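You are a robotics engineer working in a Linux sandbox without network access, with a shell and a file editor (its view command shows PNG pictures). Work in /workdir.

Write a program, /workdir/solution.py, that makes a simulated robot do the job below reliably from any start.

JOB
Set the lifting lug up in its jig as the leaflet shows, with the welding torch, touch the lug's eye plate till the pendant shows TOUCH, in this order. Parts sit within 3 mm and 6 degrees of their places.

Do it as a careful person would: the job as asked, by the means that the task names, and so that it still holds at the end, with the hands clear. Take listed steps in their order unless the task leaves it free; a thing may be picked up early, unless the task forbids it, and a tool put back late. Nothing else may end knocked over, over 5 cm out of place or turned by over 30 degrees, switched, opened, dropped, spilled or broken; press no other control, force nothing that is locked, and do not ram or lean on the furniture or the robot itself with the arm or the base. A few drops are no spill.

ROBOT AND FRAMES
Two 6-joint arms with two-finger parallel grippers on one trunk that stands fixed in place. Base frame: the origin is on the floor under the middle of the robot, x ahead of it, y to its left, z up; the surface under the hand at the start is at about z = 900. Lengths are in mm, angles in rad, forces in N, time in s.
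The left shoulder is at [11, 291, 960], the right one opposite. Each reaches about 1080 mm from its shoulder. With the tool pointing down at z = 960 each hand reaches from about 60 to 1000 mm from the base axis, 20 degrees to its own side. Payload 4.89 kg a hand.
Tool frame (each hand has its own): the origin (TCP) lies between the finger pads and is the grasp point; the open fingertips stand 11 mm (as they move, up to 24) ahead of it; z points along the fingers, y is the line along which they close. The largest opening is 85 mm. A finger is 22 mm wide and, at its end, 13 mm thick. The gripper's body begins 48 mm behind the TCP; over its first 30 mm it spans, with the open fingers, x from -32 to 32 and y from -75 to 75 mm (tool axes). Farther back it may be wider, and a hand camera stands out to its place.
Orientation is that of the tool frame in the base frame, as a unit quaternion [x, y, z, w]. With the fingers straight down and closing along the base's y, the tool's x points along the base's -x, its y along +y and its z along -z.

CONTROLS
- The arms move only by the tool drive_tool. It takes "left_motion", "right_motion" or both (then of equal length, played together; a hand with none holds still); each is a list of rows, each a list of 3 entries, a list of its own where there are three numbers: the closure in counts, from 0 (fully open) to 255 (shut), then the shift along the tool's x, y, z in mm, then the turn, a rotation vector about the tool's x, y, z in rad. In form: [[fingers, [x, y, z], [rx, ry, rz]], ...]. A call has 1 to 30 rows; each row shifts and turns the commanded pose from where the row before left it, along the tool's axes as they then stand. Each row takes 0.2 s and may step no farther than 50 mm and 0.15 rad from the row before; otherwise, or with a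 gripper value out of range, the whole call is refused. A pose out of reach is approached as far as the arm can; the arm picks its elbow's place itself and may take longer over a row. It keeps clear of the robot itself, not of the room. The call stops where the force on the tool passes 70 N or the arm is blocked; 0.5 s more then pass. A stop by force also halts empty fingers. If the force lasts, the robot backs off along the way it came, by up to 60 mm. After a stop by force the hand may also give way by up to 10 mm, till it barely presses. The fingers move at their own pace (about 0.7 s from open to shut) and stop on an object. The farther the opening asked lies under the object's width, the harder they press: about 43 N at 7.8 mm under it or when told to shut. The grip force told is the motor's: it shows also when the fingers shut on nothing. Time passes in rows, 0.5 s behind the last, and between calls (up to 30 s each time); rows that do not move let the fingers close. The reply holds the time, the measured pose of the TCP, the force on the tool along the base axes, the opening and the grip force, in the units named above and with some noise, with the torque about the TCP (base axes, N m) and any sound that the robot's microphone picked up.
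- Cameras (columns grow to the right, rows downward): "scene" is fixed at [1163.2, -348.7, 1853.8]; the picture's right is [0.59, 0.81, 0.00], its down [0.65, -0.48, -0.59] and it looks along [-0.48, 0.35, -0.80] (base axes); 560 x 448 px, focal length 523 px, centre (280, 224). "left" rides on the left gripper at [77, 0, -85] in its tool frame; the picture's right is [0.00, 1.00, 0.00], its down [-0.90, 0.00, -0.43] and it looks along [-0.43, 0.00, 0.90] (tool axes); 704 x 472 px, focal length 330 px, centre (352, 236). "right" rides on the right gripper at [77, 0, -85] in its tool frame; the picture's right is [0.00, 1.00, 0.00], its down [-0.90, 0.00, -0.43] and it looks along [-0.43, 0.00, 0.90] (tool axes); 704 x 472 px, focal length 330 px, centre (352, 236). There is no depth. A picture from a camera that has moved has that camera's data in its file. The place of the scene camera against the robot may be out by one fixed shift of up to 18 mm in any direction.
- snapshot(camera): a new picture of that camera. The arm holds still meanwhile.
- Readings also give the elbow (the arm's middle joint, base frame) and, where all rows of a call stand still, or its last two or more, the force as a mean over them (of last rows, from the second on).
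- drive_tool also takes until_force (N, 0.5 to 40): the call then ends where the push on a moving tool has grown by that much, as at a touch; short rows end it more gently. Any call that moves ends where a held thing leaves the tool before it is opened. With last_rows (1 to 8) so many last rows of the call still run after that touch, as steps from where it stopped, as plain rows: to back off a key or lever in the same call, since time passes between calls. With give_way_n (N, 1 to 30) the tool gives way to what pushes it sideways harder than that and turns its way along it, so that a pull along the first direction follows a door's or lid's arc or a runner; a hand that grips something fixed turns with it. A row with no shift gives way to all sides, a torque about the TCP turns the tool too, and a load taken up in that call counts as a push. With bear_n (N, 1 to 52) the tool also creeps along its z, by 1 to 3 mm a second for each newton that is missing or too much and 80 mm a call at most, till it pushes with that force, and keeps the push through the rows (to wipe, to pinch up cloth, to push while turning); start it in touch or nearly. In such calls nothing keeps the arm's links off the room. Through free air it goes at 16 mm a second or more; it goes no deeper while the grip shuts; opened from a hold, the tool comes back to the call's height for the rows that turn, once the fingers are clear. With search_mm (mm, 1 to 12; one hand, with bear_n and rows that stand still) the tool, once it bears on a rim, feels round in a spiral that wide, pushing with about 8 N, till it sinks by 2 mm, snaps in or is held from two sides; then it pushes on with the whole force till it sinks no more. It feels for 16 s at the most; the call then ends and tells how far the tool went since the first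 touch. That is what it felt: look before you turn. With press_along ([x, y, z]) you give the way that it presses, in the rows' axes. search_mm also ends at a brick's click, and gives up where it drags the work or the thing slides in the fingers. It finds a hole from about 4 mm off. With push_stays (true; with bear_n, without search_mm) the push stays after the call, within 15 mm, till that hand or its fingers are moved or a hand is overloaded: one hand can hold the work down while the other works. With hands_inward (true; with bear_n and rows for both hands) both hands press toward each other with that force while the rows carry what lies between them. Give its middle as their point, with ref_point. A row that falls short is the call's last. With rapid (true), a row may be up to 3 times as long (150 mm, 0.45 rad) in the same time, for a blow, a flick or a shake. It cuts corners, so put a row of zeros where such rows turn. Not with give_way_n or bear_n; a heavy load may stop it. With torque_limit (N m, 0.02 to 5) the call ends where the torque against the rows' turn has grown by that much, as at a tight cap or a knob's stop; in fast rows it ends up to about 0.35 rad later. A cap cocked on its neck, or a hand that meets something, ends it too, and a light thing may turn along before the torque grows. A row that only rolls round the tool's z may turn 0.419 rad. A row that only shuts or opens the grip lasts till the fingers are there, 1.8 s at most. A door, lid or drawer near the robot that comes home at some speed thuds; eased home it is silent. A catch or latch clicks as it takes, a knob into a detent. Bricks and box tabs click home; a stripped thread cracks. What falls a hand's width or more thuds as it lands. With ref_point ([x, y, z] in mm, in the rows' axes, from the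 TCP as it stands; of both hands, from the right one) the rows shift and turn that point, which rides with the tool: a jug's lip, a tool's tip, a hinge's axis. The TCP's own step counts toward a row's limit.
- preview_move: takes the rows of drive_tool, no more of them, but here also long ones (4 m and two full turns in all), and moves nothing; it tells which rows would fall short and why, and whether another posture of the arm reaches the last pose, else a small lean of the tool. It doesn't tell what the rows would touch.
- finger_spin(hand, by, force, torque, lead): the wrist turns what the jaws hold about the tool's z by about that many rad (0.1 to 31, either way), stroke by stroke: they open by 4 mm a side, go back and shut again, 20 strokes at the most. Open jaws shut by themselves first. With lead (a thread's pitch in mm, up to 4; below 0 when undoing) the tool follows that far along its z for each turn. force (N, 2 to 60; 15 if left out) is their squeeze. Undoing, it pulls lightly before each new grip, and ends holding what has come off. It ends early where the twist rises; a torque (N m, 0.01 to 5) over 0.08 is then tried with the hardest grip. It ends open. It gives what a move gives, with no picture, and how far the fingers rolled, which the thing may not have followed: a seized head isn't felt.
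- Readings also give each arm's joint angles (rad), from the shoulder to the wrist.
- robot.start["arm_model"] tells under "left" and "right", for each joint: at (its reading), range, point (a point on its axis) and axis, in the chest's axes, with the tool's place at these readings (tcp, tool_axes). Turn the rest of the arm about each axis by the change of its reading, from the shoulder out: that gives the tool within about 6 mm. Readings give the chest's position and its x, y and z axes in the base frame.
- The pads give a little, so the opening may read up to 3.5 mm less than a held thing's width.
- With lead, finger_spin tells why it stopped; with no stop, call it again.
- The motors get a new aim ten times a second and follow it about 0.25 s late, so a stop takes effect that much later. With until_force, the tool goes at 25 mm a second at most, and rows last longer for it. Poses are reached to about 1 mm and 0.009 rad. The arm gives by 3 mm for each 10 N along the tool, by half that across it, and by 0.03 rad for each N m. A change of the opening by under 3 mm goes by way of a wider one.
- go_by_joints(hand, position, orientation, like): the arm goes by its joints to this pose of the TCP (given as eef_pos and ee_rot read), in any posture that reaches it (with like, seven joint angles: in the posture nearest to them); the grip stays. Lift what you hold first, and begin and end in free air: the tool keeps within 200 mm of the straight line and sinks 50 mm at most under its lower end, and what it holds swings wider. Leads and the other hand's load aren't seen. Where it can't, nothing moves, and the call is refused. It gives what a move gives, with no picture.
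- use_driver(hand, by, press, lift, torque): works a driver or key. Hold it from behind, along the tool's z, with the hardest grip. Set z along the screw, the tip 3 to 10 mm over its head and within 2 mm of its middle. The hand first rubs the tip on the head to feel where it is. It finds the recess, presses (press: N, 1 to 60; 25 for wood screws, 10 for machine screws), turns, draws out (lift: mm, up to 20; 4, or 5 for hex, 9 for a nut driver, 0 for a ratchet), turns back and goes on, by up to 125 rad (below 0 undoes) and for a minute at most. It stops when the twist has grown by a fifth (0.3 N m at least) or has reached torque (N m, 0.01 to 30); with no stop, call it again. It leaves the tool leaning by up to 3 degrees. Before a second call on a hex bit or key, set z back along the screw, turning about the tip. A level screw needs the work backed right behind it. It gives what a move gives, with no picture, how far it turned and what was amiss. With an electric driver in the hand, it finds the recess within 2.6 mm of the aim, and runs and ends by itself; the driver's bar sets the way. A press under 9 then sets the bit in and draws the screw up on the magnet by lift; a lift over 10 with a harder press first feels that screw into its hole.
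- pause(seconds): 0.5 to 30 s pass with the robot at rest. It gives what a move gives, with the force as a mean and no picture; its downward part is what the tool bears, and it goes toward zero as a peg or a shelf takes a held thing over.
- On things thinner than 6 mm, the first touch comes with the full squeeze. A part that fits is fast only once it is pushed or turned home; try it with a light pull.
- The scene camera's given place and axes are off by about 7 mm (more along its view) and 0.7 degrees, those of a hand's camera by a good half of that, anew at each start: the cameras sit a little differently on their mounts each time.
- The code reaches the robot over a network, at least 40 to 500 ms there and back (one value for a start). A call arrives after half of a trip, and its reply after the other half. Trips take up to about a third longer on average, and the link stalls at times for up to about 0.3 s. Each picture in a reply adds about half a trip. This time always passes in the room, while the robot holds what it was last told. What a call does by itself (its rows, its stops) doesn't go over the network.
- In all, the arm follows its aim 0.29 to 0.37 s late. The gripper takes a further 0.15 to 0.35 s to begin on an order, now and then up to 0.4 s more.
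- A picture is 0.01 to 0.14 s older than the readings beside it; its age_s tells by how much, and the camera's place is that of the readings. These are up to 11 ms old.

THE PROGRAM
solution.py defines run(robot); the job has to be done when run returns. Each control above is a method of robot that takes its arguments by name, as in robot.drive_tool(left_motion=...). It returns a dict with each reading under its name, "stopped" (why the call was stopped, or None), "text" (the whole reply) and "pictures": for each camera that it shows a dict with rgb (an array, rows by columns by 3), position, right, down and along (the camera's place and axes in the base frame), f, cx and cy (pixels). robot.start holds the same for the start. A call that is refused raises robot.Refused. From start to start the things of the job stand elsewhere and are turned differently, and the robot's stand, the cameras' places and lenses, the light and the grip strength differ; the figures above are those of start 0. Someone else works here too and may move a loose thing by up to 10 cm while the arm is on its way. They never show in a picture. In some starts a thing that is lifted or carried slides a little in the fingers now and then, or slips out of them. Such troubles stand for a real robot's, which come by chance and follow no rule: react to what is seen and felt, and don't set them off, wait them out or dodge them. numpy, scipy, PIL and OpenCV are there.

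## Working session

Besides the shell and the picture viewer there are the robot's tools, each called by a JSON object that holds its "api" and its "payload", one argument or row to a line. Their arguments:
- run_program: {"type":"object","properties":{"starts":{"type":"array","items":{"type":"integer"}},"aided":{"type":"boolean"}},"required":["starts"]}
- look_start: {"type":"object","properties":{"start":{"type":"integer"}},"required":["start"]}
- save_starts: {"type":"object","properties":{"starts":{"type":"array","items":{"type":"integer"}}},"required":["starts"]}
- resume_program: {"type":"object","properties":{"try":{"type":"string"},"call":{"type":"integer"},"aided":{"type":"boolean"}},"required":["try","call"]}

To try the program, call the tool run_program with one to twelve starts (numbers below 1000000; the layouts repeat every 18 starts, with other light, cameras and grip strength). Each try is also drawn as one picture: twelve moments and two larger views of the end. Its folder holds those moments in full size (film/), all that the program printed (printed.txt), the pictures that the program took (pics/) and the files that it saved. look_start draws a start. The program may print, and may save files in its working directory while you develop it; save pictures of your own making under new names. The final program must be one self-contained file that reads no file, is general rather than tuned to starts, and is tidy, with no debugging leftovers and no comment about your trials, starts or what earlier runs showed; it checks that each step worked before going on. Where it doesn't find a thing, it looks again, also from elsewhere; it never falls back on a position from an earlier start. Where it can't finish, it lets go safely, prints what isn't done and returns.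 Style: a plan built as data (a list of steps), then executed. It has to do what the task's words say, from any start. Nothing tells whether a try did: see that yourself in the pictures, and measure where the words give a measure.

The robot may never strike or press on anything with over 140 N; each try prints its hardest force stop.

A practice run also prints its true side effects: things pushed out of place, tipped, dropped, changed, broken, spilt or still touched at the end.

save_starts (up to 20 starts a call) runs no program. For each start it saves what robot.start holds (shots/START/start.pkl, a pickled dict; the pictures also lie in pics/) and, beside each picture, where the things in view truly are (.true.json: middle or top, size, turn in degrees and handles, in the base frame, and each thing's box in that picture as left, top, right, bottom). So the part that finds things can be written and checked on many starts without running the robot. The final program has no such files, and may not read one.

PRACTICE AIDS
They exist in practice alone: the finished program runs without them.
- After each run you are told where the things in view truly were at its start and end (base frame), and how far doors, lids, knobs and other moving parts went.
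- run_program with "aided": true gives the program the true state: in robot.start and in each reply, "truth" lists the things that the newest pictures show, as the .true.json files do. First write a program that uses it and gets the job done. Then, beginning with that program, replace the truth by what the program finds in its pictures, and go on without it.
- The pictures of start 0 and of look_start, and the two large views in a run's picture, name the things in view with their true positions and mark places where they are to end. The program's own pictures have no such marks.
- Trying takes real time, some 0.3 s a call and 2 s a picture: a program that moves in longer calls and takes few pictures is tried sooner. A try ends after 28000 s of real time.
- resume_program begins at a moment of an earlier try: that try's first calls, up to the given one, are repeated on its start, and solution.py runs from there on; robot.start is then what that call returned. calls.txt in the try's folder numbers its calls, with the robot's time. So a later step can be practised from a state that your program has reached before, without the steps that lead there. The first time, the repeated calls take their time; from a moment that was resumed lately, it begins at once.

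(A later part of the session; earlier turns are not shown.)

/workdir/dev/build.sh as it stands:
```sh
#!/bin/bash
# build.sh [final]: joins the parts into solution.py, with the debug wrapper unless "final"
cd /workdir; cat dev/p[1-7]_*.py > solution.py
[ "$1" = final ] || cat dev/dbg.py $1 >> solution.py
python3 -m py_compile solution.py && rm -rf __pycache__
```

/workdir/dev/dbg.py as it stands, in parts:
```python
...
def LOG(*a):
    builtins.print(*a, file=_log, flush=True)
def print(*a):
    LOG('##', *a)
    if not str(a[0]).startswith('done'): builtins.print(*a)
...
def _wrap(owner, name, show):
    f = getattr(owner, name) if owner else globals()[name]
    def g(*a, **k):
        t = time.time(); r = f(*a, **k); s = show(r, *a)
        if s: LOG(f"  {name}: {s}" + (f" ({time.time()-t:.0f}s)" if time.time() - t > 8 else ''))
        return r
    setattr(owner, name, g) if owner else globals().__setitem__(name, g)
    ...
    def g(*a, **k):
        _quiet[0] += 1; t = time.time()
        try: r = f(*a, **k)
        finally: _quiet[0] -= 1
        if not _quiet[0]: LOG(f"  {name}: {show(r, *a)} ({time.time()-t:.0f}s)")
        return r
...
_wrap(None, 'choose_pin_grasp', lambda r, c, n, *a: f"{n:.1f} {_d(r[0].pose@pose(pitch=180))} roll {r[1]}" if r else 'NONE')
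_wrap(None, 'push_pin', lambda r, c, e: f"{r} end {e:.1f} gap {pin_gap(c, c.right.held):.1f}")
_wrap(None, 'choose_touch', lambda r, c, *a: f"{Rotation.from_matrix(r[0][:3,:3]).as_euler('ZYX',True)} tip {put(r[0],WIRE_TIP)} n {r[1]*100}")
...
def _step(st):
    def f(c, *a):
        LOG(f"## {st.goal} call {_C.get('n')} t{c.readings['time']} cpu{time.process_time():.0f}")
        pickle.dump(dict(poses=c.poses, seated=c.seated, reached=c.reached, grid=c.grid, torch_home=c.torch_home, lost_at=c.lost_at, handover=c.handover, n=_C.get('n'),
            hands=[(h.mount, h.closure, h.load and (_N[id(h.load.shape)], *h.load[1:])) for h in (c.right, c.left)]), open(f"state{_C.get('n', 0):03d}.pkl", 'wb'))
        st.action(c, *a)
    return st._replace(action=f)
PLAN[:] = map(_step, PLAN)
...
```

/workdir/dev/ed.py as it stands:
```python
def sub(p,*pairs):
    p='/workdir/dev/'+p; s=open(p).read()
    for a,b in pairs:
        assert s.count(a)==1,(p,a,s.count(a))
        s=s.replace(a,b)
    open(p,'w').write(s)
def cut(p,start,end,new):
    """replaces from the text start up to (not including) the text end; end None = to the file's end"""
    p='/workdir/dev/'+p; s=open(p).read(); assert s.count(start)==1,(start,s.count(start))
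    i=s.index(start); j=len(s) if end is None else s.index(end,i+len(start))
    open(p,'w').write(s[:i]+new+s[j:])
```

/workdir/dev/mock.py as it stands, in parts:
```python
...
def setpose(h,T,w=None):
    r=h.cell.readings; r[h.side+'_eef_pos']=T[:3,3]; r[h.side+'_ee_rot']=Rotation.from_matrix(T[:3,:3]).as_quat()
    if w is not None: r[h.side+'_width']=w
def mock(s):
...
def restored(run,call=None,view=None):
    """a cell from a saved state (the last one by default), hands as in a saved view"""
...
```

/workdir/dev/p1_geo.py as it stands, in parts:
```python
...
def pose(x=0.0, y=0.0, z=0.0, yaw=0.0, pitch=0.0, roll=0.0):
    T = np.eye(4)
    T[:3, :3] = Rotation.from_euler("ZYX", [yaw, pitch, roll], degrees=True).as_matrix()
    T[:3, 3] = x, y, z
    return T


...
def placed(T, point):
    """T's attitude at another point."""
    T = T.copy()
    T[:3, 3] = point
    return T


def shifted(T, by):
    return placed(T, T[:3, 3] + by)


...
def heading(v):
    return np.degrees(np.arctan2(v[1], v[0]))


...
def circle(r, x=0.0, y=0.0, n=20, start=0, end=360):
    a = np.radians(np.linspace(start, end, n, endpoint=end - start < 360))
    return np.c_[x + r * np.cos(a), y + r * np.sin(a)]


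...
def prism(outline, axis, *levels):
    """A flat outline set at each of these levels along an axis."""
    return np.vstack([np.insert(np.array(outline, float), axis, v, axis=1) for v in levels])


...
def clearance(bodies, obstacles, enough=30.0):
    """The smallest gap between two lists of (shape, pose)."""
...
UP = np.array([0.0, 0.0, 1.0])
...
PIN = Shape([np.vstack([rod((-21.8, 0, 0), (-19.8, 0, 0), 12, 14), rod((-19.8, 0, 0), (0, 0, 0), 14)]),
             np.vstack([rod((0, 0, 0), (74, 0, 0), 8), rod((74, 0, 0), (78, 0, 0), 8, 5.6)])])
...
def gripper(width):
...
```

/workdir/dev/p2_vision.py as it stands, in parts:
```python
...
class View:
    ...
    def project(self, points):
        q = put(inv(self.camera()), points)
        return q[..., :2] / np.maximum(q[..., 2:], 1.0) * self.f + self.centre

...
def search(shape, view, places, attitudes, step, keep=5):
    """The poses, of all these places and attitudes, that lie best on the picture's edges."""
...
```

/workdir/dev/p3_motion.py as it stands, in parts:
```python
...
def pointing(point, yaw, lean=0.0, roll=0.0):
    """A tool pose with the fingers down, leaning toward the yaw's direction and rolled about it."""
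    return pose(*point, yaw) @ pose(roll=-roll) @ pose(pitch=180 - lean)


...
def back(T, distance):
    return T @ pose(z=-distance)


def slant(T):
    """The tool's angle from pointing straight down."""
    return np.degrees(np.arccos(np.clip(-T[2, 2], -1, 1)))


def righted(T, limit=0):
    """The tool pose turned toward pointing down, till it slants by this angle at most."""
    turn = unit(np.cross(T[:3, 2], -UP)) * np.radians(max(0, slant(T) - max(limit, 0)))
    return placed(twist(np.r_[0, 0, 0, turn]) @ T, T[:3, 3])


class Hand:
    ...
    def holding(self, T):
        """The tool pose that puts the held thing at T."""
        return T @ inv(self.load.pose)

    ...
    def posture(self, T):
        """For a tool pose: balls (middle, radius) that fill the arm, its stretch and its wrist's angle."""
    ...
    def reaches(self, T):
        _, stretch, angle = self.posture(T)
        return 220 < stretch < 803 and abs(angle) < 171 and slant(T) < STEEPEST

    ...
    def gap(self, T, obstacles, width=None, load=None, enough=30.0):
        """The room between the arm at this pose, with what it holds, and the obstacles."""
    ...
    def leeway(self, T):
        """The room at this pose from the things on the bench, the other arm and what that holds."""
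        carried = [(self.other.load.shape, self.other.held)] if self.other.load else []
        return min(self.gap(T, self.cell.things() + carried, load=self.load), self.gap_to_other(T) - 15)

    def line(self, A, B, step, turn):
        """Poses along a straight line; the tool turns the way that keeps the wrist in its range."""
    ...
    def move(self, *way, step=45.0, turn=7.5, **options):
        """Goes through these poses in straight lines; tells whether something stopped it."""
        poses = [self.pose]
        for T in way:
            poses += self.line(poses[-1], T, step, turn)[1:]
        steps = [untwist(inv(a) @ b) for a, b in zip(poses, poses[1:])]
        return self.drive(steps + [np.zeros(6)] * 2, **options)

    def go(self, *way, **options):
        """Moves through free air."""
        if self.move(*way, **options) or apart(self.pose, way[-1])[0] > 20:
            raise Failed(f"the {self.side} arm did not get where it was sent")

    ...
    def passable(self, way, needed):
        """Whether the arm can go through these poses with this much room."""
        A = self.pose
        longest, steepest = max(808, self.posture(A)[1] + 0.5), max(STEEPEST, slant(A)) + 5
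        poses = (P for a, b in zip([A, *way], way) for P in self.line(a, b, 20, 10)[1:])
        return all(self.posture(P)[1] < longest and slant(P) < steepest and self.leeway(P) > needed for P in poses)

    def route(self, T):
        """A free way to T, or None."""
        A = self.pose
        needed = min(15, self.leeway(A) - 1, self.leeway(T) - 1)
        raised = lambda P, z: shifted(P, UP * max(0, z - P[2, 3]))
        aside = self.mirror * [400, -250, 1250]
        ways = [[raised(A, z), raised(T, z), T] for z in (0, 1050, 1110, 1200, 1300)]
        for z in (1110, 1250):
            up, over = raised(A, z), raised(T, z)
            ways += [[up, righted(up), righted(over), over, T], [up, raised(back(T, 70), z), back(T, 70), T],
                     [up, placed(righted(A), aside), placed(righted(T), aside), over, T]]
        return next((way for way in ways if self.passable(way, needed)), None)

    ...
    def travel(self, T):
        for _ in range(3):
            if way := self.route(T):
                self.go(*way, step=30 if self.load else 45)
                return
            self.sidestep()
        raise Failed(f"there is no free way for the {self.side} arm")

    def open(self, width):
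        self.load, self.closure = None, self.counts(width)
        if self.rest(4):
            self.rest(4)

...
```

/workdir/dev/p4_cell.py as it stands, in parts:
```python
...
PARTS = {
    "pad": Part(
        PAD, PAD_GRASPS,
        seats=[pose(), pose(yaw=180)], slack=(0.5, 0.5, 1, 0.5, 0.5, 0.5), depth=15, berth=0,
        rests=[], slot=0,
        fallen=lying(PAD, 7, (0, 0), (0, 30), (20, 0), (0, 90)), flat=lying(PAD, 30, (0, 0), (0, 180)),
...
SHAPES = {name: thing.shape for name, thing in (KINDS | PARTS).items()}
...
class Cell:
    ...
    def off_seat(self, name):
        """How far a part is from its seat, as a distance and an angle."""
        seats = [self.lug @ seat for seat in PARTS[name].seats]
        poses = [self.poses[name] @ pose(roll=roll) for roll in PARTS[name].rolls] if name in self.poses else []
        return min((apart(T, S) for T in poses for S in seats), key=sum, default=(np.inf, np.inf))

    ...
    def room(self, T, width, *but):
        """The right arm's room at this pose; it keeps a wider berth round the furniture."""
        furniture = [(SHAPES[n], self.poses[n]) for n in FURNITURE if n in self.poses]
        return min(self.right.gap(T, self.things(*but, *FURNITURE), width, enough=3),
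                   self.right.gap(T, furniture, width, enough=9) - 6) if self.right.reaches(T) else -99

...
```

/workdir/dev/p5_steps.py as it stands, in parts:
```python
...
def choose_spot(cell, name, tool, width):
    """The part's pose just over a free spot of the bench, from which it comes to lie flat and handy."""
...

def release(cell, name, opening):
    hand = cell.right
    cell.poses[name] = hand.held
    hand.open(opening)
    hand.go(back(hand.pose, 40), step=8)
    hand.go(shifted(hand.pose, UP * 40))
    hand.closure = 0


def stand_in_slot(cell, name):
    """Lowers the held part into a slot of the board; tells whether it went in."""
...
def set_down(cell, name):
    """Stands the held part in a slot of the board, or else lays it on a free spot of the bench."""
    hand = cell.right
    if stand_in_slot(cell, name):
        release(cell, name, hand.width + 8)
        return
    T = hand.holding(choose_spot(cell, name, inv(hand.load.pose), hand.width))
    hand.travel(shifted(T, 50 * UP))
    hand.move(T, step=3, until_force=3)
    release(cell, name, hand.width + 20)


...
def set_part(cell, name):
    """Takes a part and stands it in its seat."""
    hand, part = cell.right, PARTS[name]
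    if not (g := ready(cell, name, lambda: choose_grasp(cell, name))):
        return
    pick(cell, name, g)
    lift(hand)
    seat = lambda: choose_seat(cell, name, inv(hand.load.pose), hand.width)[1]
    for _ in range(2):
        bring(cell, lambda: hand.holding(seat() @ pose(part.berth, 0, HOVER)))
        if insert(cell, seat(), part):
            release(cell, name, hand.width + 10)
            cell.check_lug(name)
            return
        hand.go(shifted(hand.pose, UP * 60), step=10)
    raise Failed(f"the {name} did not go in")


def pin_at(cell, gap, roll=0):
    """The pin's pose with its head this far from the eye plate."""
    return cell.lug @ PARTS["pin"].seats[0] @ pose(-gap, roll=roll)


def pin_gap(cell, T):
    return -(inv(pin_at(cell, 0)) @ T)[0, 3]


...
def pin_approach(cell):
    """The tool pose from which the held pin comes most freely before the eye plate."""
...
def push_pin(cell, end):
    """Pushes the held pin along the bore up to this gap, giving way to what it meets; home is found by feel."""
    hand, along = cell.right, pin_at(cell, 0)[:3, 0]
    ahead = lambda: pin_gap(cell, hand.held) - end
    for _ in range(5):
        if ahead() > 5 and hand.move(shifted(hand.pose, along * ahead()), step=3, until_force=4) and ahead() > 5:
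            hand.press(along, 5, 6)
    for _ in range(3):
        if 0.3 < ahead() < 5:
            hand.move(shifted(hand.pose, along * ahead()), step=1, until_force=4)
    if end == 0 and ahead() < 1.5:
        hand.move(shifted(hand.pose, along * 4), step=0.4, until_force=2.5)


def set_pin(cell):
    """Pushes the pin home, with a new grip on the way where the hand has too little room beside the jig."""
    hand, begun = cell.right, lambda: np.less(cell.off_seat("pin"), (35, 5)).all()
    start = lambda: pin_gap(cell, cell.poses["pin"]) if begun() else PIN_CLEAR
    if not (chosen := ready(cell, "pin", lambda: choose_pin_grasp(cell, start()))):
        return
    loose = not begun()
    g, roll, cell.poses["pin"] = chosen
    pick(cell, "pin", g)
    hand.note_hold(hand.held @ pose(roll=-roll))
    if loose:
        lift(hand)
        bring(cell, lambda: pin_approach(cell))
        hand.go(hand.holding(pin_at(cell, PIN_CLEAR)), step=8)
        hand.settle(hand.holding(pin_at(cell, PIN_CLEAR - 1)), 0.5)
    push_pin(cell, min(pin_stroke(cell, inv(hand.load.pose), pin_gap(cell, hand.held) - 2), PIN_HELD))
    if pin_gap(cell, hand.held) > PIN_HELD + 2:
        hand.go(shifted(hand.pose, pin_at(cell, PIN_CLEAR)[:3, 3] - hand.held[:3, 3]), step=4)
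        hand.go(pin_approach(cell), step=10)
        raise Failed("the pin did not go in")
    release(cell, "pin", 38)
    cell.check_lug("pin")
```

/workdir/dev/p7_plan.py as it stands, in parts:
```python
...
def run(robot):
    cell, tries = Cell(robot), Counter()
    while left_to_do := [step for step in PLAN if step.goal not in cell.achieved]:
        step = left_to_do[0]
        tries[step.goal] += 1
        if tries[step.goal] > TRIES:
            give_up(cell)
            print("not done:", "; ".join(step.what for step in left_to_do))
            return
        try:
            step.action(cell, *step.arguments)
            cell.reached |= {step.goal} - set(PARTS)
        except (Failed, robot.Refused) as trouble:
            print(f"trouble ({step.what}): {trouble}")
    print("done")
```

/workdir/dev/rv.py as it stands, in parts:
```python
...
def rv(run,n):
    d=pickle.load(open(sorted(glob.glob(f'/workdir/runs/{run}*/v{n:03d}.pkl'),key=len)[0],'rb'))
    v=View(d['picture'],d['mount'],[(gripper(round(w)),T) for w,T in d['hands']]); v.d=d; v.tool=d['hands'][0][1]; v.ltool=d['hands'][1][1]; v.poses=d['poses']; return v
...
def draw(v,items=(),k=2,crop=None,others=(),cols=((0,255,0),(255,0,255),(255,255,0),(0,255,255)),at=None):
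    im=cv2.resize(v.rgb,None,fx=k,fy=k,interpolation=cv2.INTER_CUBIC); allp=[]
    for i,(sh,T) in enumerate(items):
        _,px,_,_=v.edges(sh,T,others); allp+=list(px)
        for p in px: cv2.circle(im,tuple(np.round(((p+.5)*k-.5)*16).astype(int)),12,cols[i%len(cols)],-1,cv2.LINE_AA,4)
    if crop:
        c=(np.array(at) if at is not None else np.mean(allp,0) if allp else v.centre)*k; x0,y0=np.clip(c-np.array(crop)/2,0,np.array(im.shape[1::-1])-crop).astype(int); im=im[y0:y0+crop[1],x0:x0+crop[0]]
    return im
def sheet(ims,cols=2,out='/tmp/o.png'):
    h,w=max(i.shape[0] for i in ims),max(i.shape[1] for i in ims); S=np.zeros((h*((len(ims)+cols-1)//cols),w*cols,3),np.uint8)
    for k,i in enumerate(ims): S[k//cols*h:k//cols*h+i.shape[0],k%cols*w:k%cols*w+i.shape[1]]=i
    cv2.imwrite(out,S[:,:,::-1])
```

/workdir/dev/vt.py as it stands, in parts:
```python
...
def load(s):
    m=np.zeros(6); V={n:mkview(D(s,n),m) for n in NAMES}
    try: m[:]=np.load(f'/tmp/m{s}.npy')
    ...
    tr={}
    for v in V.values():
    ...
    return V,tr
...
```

```bash
cd /workdir; cat > /tmp/t.py <<'E'
exec(open('/workdir/dev/mock.py').read())
c=restored('034_start231',257,52); h=c.right
setpose(h,pointing((369.7,-214.8,1008),0),27.6)
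T=pin_approach(c); print(T[:3,3],heading(T[:3,0]),slant(T),h.reaches(T),h.posture(T)[1:],h.leeway(T),h.leeway(h.pose))
A=h.pose
needed = min(15, h.leeway(A) - 1, h.leeway(T) - 1)
raised = lambda P, z: shifted(P, UP * max(0, z - P[2, 3]))
aside = h.mirror * [400, -250, 1250]
ways = [[raised(A, z), raised(T, z), T] for z in (0, 1050, 1110, 1200, 1300)]
for z in (1110, 1250):
    up, over = raised(A, z), raised(T, z)
    ways += [[up, righted(up), righted(over), over, T], [up, raised(back(T, 70), z), back(T, 70), T],[up, placed(righted(A), aside), placed(righted(T), aside), over, T]]
for way in ways:
    r=[]
    for i,(a,b) in enumerate(zip([A,*way],way)):
        Ps=h.line(a,b,20,10)[1:]; l=[h.leeway(P) for P in Ps]; k=int(np.argmin(l))
        who=min(c.poses,key=lambda n:h.gap(Ps[k],[(SHAPES[n],c.poses[n])],load=h.load))
        r.append(f"{min(l):.0f}{who[:4]}/{max(h.posture(P)[1] for P in Ps):.0f}")
    print(r)
E
OMP_NUM_THREADS=1 python3 /tmp/t.py
```

```text
[ 511.6  205.5 1009.9] 86.42808466547896 29.916936301132857 True (np.float64(797.3561513275746), np.float64(-127.54185692085986)) 19.62945998261921 30.0
['30jig/381', '-8jig/797', '20leaf/797']
['30jig/414', '12leaf/813', '19leaf/808']
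['30jig/463', '18leaf/840', '18leaf/832']
['30jig/541', '27leaf/886', '17leaf/876']
['30jig/632', '30jig/945', '16leaf/933']
['30jig/463', '30jig/463', '17leaf/767', '15leaf/840', '18leaf/832']
['30jig/463', '21leaf/861', '21leaf/852', '20leaf/831']
['30jig/463', '30jig/590', '30jig/590', '18leaf/840', '18leaf/832']
['30jig/586', '30jig/586', '30jig/848', '30jig/915', '17leaf/904']
['30jig/586', '30jig/934', '21leaf/923', '20leaf/831']
['30jig/586', '30jig/590', '30jig/590', '30jig/915', '17leaf/904']
```

```bash
cd /workdir; for s in 231 233 239 240 2001; do d=runs/034_start$s; echo == $s; grep -B5 "push_pin" $d/log.txt | grep " c[0-9]\|push" | tail -5 | cut -c1-100,120-150; grep "PIN v\|EYE v\|PAD v" $d/log.txt | tail -4 | cut -c1-120; done; cat > /tmp/t.py <<'E'
exec(open('/workdir/dev/rv.py').read())
import re
ims=[]
for run in ('034_start231','034_start233','034_start240'):
    L=open(f'/workdir/runs/{run}/log.txt').read()
    m=re.findall(r'PIN v(\[[^\]]*\])[^\n]*-> \[([^\]]*)\]',L)[-1]
    for n in eval(m[0]):
        v=rv(run,n); ims.append(draw(v,[],k=3,crop=(400,380),at=v.project(np.array(m[1].split(),float))))
sheet(ims,3)
E
OMP_NUM_THREADS=1 python3 /tmp/t.py
```

```text
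== 231
 c288 t735.2 r [448.9 139.4 986.5] y86.4 t30.0 F[-1.1 -0.4 -0.9] w26.8 {'until_force': 4} stopped in): the force on the tool change
 c289 t737.3 r [448.5 133.9 986.7] y86.4 t30.0 F[-0.7  2.  -3.5] w26.8 {'bear_n': 5, 'give_way_n': 1
 c290 t739.2 r [448.3 125.5 986.4] y86.3 t30.0 F[-1.6  0.4 -0.2] w26.8 {'until_force': 4}  
 c291 t741.9 r [447.8 123.3 986.3] y86.3 t30.0 F[ 0.2 -0.2 -3.5] w26.8 {'until_force': 2.5} stopped nd): the force on the tool chan
  push_pin: None end 0.0 gap -3.0 (30s)
  best PAD v[91, 92] 0.85 d[-0.1  0.3 -2.5  0.   0.  -0. ] -> [438.  110.8 919.8] y176.6 t0.0
  fit EYE v[91, 92] 0.78 d[-0.2  0.1 -0.2  0.3  0.  -0.4] -> [438.2 110.7 923.2] y176.1 t0.3
  fit PIN v[91, 92] 0.81 d[-2.3  0.  -0.6  0.  -0.  -0.4] -> [438.3 116.2 970.8] y-93.9 t0.1
  best PIN v[91, 92] 0.81 d[ 1.5  0.  -0.6  0.  -0.  -0.4] -> [438.3 116.2 970.8] y-93.9 t0.1
== 233
 c186 t451.4 r [452.  129.4 987.5] y166.0 t0.3 F[ 1.1  1.3 -0.9] w27.4 {'until_force': 4} stopped in: the force on the tool changed
 c187 t453.5 r [456.  128.3 988. ] y166.0 t0.3 F[-1.  -0.3 -0.2] w27.4 {'bear_n': 5, 'give_way_n': 1
 c188 t456.1 r [475.2 123.2 988.2] y166.0 t0.4 F[-1.   0.2  1.8] w27.4 {'until_force': 4} stopped in: the force on the tool changed
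 c189 t459.1 r [478.9 122.8 988.4] y166.0 t0.4 F[-1.3  0.3 -1.7] w27.4 {'until_force': 2.5} stopped nd): the force on the tool chan
  push_pin: None end 0.0 gap -3.7 (31s)
  fit PAD v[65, 66] 0.82 d[-0.2  0.2  0.2 -0.   0.1 -0. ] -> [491.8 120.7 919.3] y-104.5 t0.1
  fit EYE v[65, 66] 0.78 d[ 0.6  0.2 -0.1  0.2 -0.5  0.3] -> [491.9 120.  923.2] y-104.3 t0.5
  fit PIN v[65, 66] 0.63 d[-0.9 -0.2  1.4 -0.  -0.  -0.1] -> [487.9 121.4 972.7] y-14.7 t0.1
  best PIN v[65, 66] 0.75 d[ 1.6  0.   0.5  0.   0.  -0. ] -> [486.7 121.9 971.8] y-14.6 t0.1
== 239
 c289 t703.9 r [555.9  65.5 991.9] y-180.0 t0.3 F[0.2 0.2 0.2] w39.9 {'until_force': 5}  
 c295 t713.3 r [558.5  65.5 988.9] y180.0 t0.6 F[-0.3 -0.2  3.4] w27.8 {'until_force': 4}  
 c296 t714.8 r [559.2  65.4 988.9] y-179.9 t0.6 F[-0.3  0.8  2.3] w27.8 {'until_force': 4}  
 c297 t716.6 r [560.7  65.5 989. ] y180.0 t0.6 F[-0.8 -0.3  1. ] w27.8 {'until_force': 2.5} stopped d): the force on the tool chang
  push_pin: None end 0.0 gap -1.8
  fit PAD v[101, 102] 0.87 d[-0.1  0.2  0.8  0.   0.1 -0. ] -> [575.2  65.5 920.9] y-90.0 t0.1
  fit EYE v[101, 102] 0.84 d[ 0.   0.2 -0.3  0.1 -0.1 -0.1] -> [575.5  65.5 924.7] y-90.1 t0.2
  fit PIN v[101, 102] 0.74 d[-1.   0.7 -0.6 -0.   0.  -0.4] -> [571.2  66.2 972.4] y-0.4 t0.1
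  best PIN v[101, 102] 0.65 d[ 1.7  0.7 -0.5 -0.   0.  -0.4] -> [570.1  66.1 972.5] y-0.4 t0.1
== 240
 c187 t466.9 r [570.2 158.4 987.3] y-153.7 t19.4 F[ 1.5 -2.3 -0.9] w27.7 {'until_force': 4}  
 c188 t468.3 r [569.  157.9 987.6] y-153.7 t19.4 F[ 1.6 -1.8 -1.6] w27.7 {'until_force': 4}  
 c189 t471.4 r [567.3 156.5 987.6] y-153.9 t19.7 F[ 1.4 -0.8 -3.2] w27.7 {'until_force': 2.5} stoppehand): the force on the tool ch
  push_pin: None end 0.0 gap -2.7 (22s)
  fit PAD v[67, 68] 0.81 d[ 0.1  0.3  1.2 -0.2 -0.  -0. ] -> [553.3 154.9 920.3] y116.0 t0.2
  fit EYE v[67, 68] 0.75 d[ 0.2  0.1 -0.1  0.3 -0.1 -0. ] -> [553.1 155.  924.1] y116.0 t0.2
  fit PIN v[67, 68] 0.73 d[-1.7  0.1 -0.5  0.   0.   0.2] -> [557.5 156.9 971.8] y-153.8 t0.2
  best PIN v[67, 68] 0.72 d[ 1.   0.  -0.9 -0.  -0.   0.1] -> [558.5 157.4 971.4] y-153.9 t0.1
== 2001
 c169 t482.4 r [509.2 114.3 987.8] y179.8 t0.4 F[-0.2  0.8 -1.1] w27.6 {'until_force': 4}  
 c170 t484.1 r [509.2 114.3 987.8] y179.8 t0.4 F[-0.2  0.7 -1.8] w27.6 {'until_force': 4}  
 c171 t485.8 r [510.7 114.3 987.8] y179.8 t0.4 F[ 0.1  0.8 -0.3] w27.6 {'until_force': 4}  
 c172 t488.2 r [512.  114.2 987.7] y179.8 t0.4 F[-0.5  0.  -0.4] w27.6 {'until_force': 2.5} stopped d): the force on the tool chang
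  push_pin: None end 0.0 gap -2.2 (30s)
  best PAD v[100, 101] 0.87 d[ 0.3  0.1 -1.8  0.1  0.1  0.1] -> [524.9 114.  920.2] y-89.9 t0.1
  fit EYE v[100, 101] 0.76 d[-0.1  0.2 -0.2  0.1 -0.2 -0.1] -> [525.2 114.2 923.4] y-90.0 t0.3
  fit PIN v[100, 101] 0.49 d[ 0.2  0.6 -1.2  0.   0.  -0.1] -> [522.  114.6 970.4] y-0.0 t0.1
  best PIN v[100, 101] 0.64 d[ 0.8  0.5 -1.3  0.   0.  -0.1] -> [518.8 114.6 970.3] y0.0 t0.1
```

View /tmp/o.png

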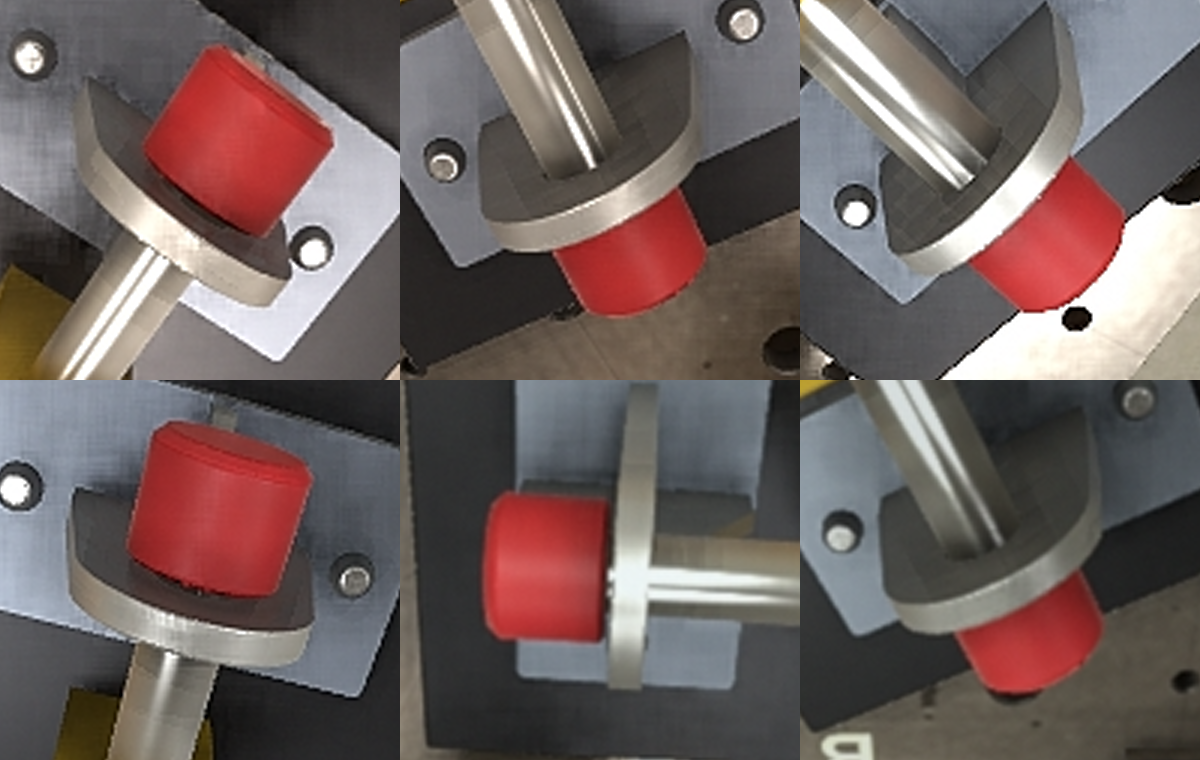

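```bash
cd /workdir; cat > /tmp/t.py <<'E'
exec(open('/workdir/dev/rv.py').read())
import re,os
for D in sorted(glob.glob('runs/032*')+glob.glob('runs/034_start2*')):
    L=open(D+'/log.txt').read()
    m=re.findall(r'push_pin: \S+ end (\S+) gap (\S+)',L); g=re.findall(r'choose_pin_grasp: \S+ \[([^\]]*)\] roll (\S+)',L)
    k=re.search(r'## torch call (\d+)',L)
    if not k: continue
    s=pickle.load(open(D+f'/state{int(k.group(1)):03d}.pkl','rb')); P=s['poses']
    hold=re.findall(r'fit PIN v\[\d+\] \S+ d\[([^\]]*)\]',L)
    print(os.path.basename(D),m[-1],np.array(g[-1][0].split(),float)[[0,4,5]],g[-1][1],'gap %.1f'%(-(inv(P['pad']@PARTS['pin'].seats[0])@P['pin'])[0,3]),'eye',(inv(P['pad'])@P['eye plate']@pose(z=48))[1,3].round(1),[h.split()[0] for h in hold][-2:])
E
OMP_NUM_THREADS=1 python3 /tmp/t.py
```

```text
032_start212 ('0.0', '-0.3') [-13.  -0.   0.] -20 gap 0.4 eye -0.1 ['0.4', '-0.3']
032_start213 ('0.0', '-0.4') [-13.  -0.   0.] 0 gap 0.5 eye -0.0 ['-0.8', '-0.4']
032_start214 ('0.0', '0.1') [-13.  -0.   0.] 0 gap 2.0 eye 0.2 ['0.3', '0.7']
032_start215 ('0.0', '0.2') [-13.  -0.   0.] 0 gap 2.0 eye 0.1 ['0.3', '-0.6']
032_start216 ('0.0', '-0.3') [-13.  -0.   0.] 0 gap 0.2 eye 0.1 ['0.6', '0.4']
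032_start217 ('2.0', '1.1') [-13.  -0.   0.] 0 gap 0.5 eye 0.1 ['0.2', '-0.5']
032_start219 ('0.0', '0.1') [-13.  -0.   0.] 0 gap 1.5 eye 0.1 ['0.2', '0.6']
032_start220 ('0.0', '-0.2') [-13.  -0.   0.] 0 gap 0.6 eye 0.1 ['0.5', '0.5']
032_start221 ('0.0', '-0.9') [-13.  -0.   0.] 0 gap 0.9 eye -0.1 ['0.3', '-0.9']
032_start222 ('0.0', '-0.7') [-13.  -0. 180.] -20 gap 1.7 eye 0.0 ['0.3', '1.1']
032_start223 ('0.0', '-0.5') [-13.  -0. 180.] 0 gap 2.4 eye -0.0 ['-0.6', '0.3']
034_start2001 ('0.0', '-2.2') [-13.  -0.   0.] 0 gap 2.3 eye 0.0 ['-0.4', '-0.3']
034_start2003 ('0.0', '-2.6') [-13.  -0.   0.] 0 gap 1.9 eye 0.2 ['0.3', '-0.4']
034_start231 ('0.0', '-3.0') [-13.  -0.   0.] -30 gap 2.4 eye -0.2 ['-0.4', '-0.3']
034_start233 ('0.0', '-3.7') [-13.  -0.   0.] 0 gap 2.0 eye 0.1 ['-0.1', '0.6']
034_start239 ('0.0', '-1.8') [-13.  -0.   0.] 0 gap 2.1 eye 0.0 ['0.8', '0.4']
034_start240 ('0.0', '-2.7') [-13.  -0. 180.] -20 gap 1.7 eye -0.1 ['-0.1', '-0.6']
```

```bash
cd /workdir; cat > /tmp/e.py <<'E'
exec(open('/workdir/dev/ed.py').read())
sub('p5_steps.py',
("""    \"\"\"Pushes the held pin along the bore up to this gap, giving way to what it meets; home is found by feel.\"\"\"""",
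 """    \"\"\"Pushes the held pin along the bore up to this gap, giving way to what it meets.\"\"\""""),
("""    if end == 0 and ahead() < 1.5:
        hand.move(shifted(hand.pose, along * 4), step=0.4, until_force=2.5)
""","""

def press_pin_home(cell):
    \"\"\"Slides the open fingers off the pin's head and presses it against the eye plate with their tips.\"\"\"
    hand, home = cell.right, pin_at(cell, 0)
    at = lambda gap, T=hand.pose: shifted(T, -gap * home[:3, 0])
    touch = next(gap for gap in np.arange(10, 60, 0.5) if clearance([(gripper(8), at(gap))], [(PIN, home)]) > 0)
    if cell.room(at(touch + 8), 38, "pin") > 0:
        hand.go(at(touch + 8), step=8)
        hand.open(8)
        hand.move(at(touch - 1.5), step=0.7, until_force=4)
        hand.go(at(touch + 5), step=0.5)
"""),
("""def release(cell, name, opening):
    hand = cell.right
    cell.poses[name] = hand.held
    hand.open(opening)
""","""def release(cell, name, opening):
    hand = cell.right
    cell.poses[name] = hand.held
    hand.open(opening)
    if name == "pin" and np.less(cell.off_seat(name), (5, 5)).all():
        press_pin_home(cell)
"""))
sub('p3_motion.py',("""        return next((way for way in ways if self.passable(way, needed)), None)""",
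"""        detours = [shifted(P, by) for P in (T, A) for by in prism(circle(90, n=8), 2, 80)]
        ways += [[raised(A, via[2, 3] - 30), via, T] for via in detours if self.reaches(via)]
        return next((way for way in ways if self.passable(way, needed)), None)"""))
E
python3 /tmp/e.py; cat > /tmp/t.py <<'E'
exec(open('/workdir/dev/mock.py').read())
c=restored('034_start231',257,52); h=c.right
setpose(h,pointing((369.7,-214.8,1008),0),27.6)
T=pin_approach(c); t=time.time(); w=h.route(T); print(w and [P[:3,3] for P in w],time.time()-t)
E
OMP_NUM_THREADS=1 python3 /tmp/t.py
```

```text
[array([ 369.7, -214.8, 1059.9]), array([ 511.6,  115.5, 1089.9]), array([ 511.6,  205.5, 1009.9])] 2.2743191719055176
```

```bash
cd /workdir; cat > /tmp/e.py <<'E'
exec(open('/workdir/dev/ed.py').read())
sub('p5_steps.py',
("""def release(cell, name, opening):
    hand = cell.right
    cell.poses[name] = hand.held
    hand.open(opening)
    if name == "pin" and np.less(cell.off_seat(name), (5, 5)).all():
        press_pin_home(cell)
    hand.go(back(hand.pose, 40), step=8)
    hand.go(shifted(hand.pose, UP * 40))
    hand.closure = 0
""","""def let_go(cell, name, opening):
    cell.poses[name] = cell.right.held
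    cell.right.open(opening)


def withdraw(hand):
    hand.go(back(hand.pose, 40), step=8)
    hand.go(shifted(hand.pose, UP * 40))
    hand.closure = 0
"""),
("""    if stand_in_slot(cell, name):
        release(cell, name, hand.width + 8)
        return
    T = hand.holding(choose_spot(cell, name, inv(hand.load.pose), hand.width))
    hand.travel(shifted(T, 50 * UP))
    hand.move(T, step=3, until_force=3)
    release(cell, name, hand.width + 20)
""","""    if not (slotted := stand_in_slot(cell, name)):
        T = hand.holding(choose_spot(cell, name, inv(hand.load.pose), hand.width))
        hand.travel(shifted(T, 50 * UP))
        hand.move(T, step=3, until_force=3)
    let_go(cell, name, hand.width + (8 if slotted else 20))
    withdraw(hand)
"""),
("""            release(cell, name, hand.width + 10)
""","""            let_go(cell, name, hand.width + 10)
            withdraw(hand)
"""),
("""    release(cell, "pin", 38)
""","""    let_go(cell, "pin", 38)
    if pin_gap(cell, cell.poses["pin"]) < 5:
        press_pin_home(cell)
    withdraw(hand)
"""))
sub('p7_plan.py',("except (Failed, robot.Refused) as trouble:","except Exception as trouble:"))
sub('dbg.py',("""        st.action(c, *a)
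""","""        try: st.action(c, *a)
        except Failed: raise
        except Exception: LOG('BUG', traceback.format_exc()); builtins.print('BUG', traceback.format_exc()[-300:]); raise
"""),
("""_wrap(None, 'push_pin',""","""_wrap(None, 'press_pin_home', lambda r, c: 'done')
_wrap(Cell, 'check_lug', lambda r, c, *a: f"{c.seated} pin gap {pin_gap(c, c.poses['pin']):.1f}" if 'pin' in c.seated else '')
_wrap(None, 'push_pin',"""))
E
python3 /tmp/e.py; dev/build.sh; python3 -c "
import pickle,glob
for s in range(0,18,3):
    d=pickle.load(open(f'shots/{s}/start.pkl','rb')); print(d['left_eef_pos'],d['left_ee_rot'],d['right_eef_pos'])"
```

```text
[457.8, 124.0, 1187.5] [0.0, 1.0, 0.0, 0.0] [398.3, -257.0, 1275.6]
[360.2, 144.2, 1275.0] [0.0, 1.0, 0.0, 0.0] [373.3, -106.2, 1240.3]
[570.1, 282.1, 1170.1] [0.0, 1.0, 0.0, 0.0] [458.9, -120.7, 1191.3]
[358.3, 149.2, 1270.6] [0.0, 1.0, 0.0, 0.0] [444.8, -164.3, 1249.4]
[418.7, 223.1, 1270.3] [0.0, 1.0, 0.0, 0.0] [455.3, -133.0, 1207.3]
[364.2, 133.9, 1269.8] [0.0, 1.0, 0.0, 0.0] [531.4, -177.6, 1180.9]
```

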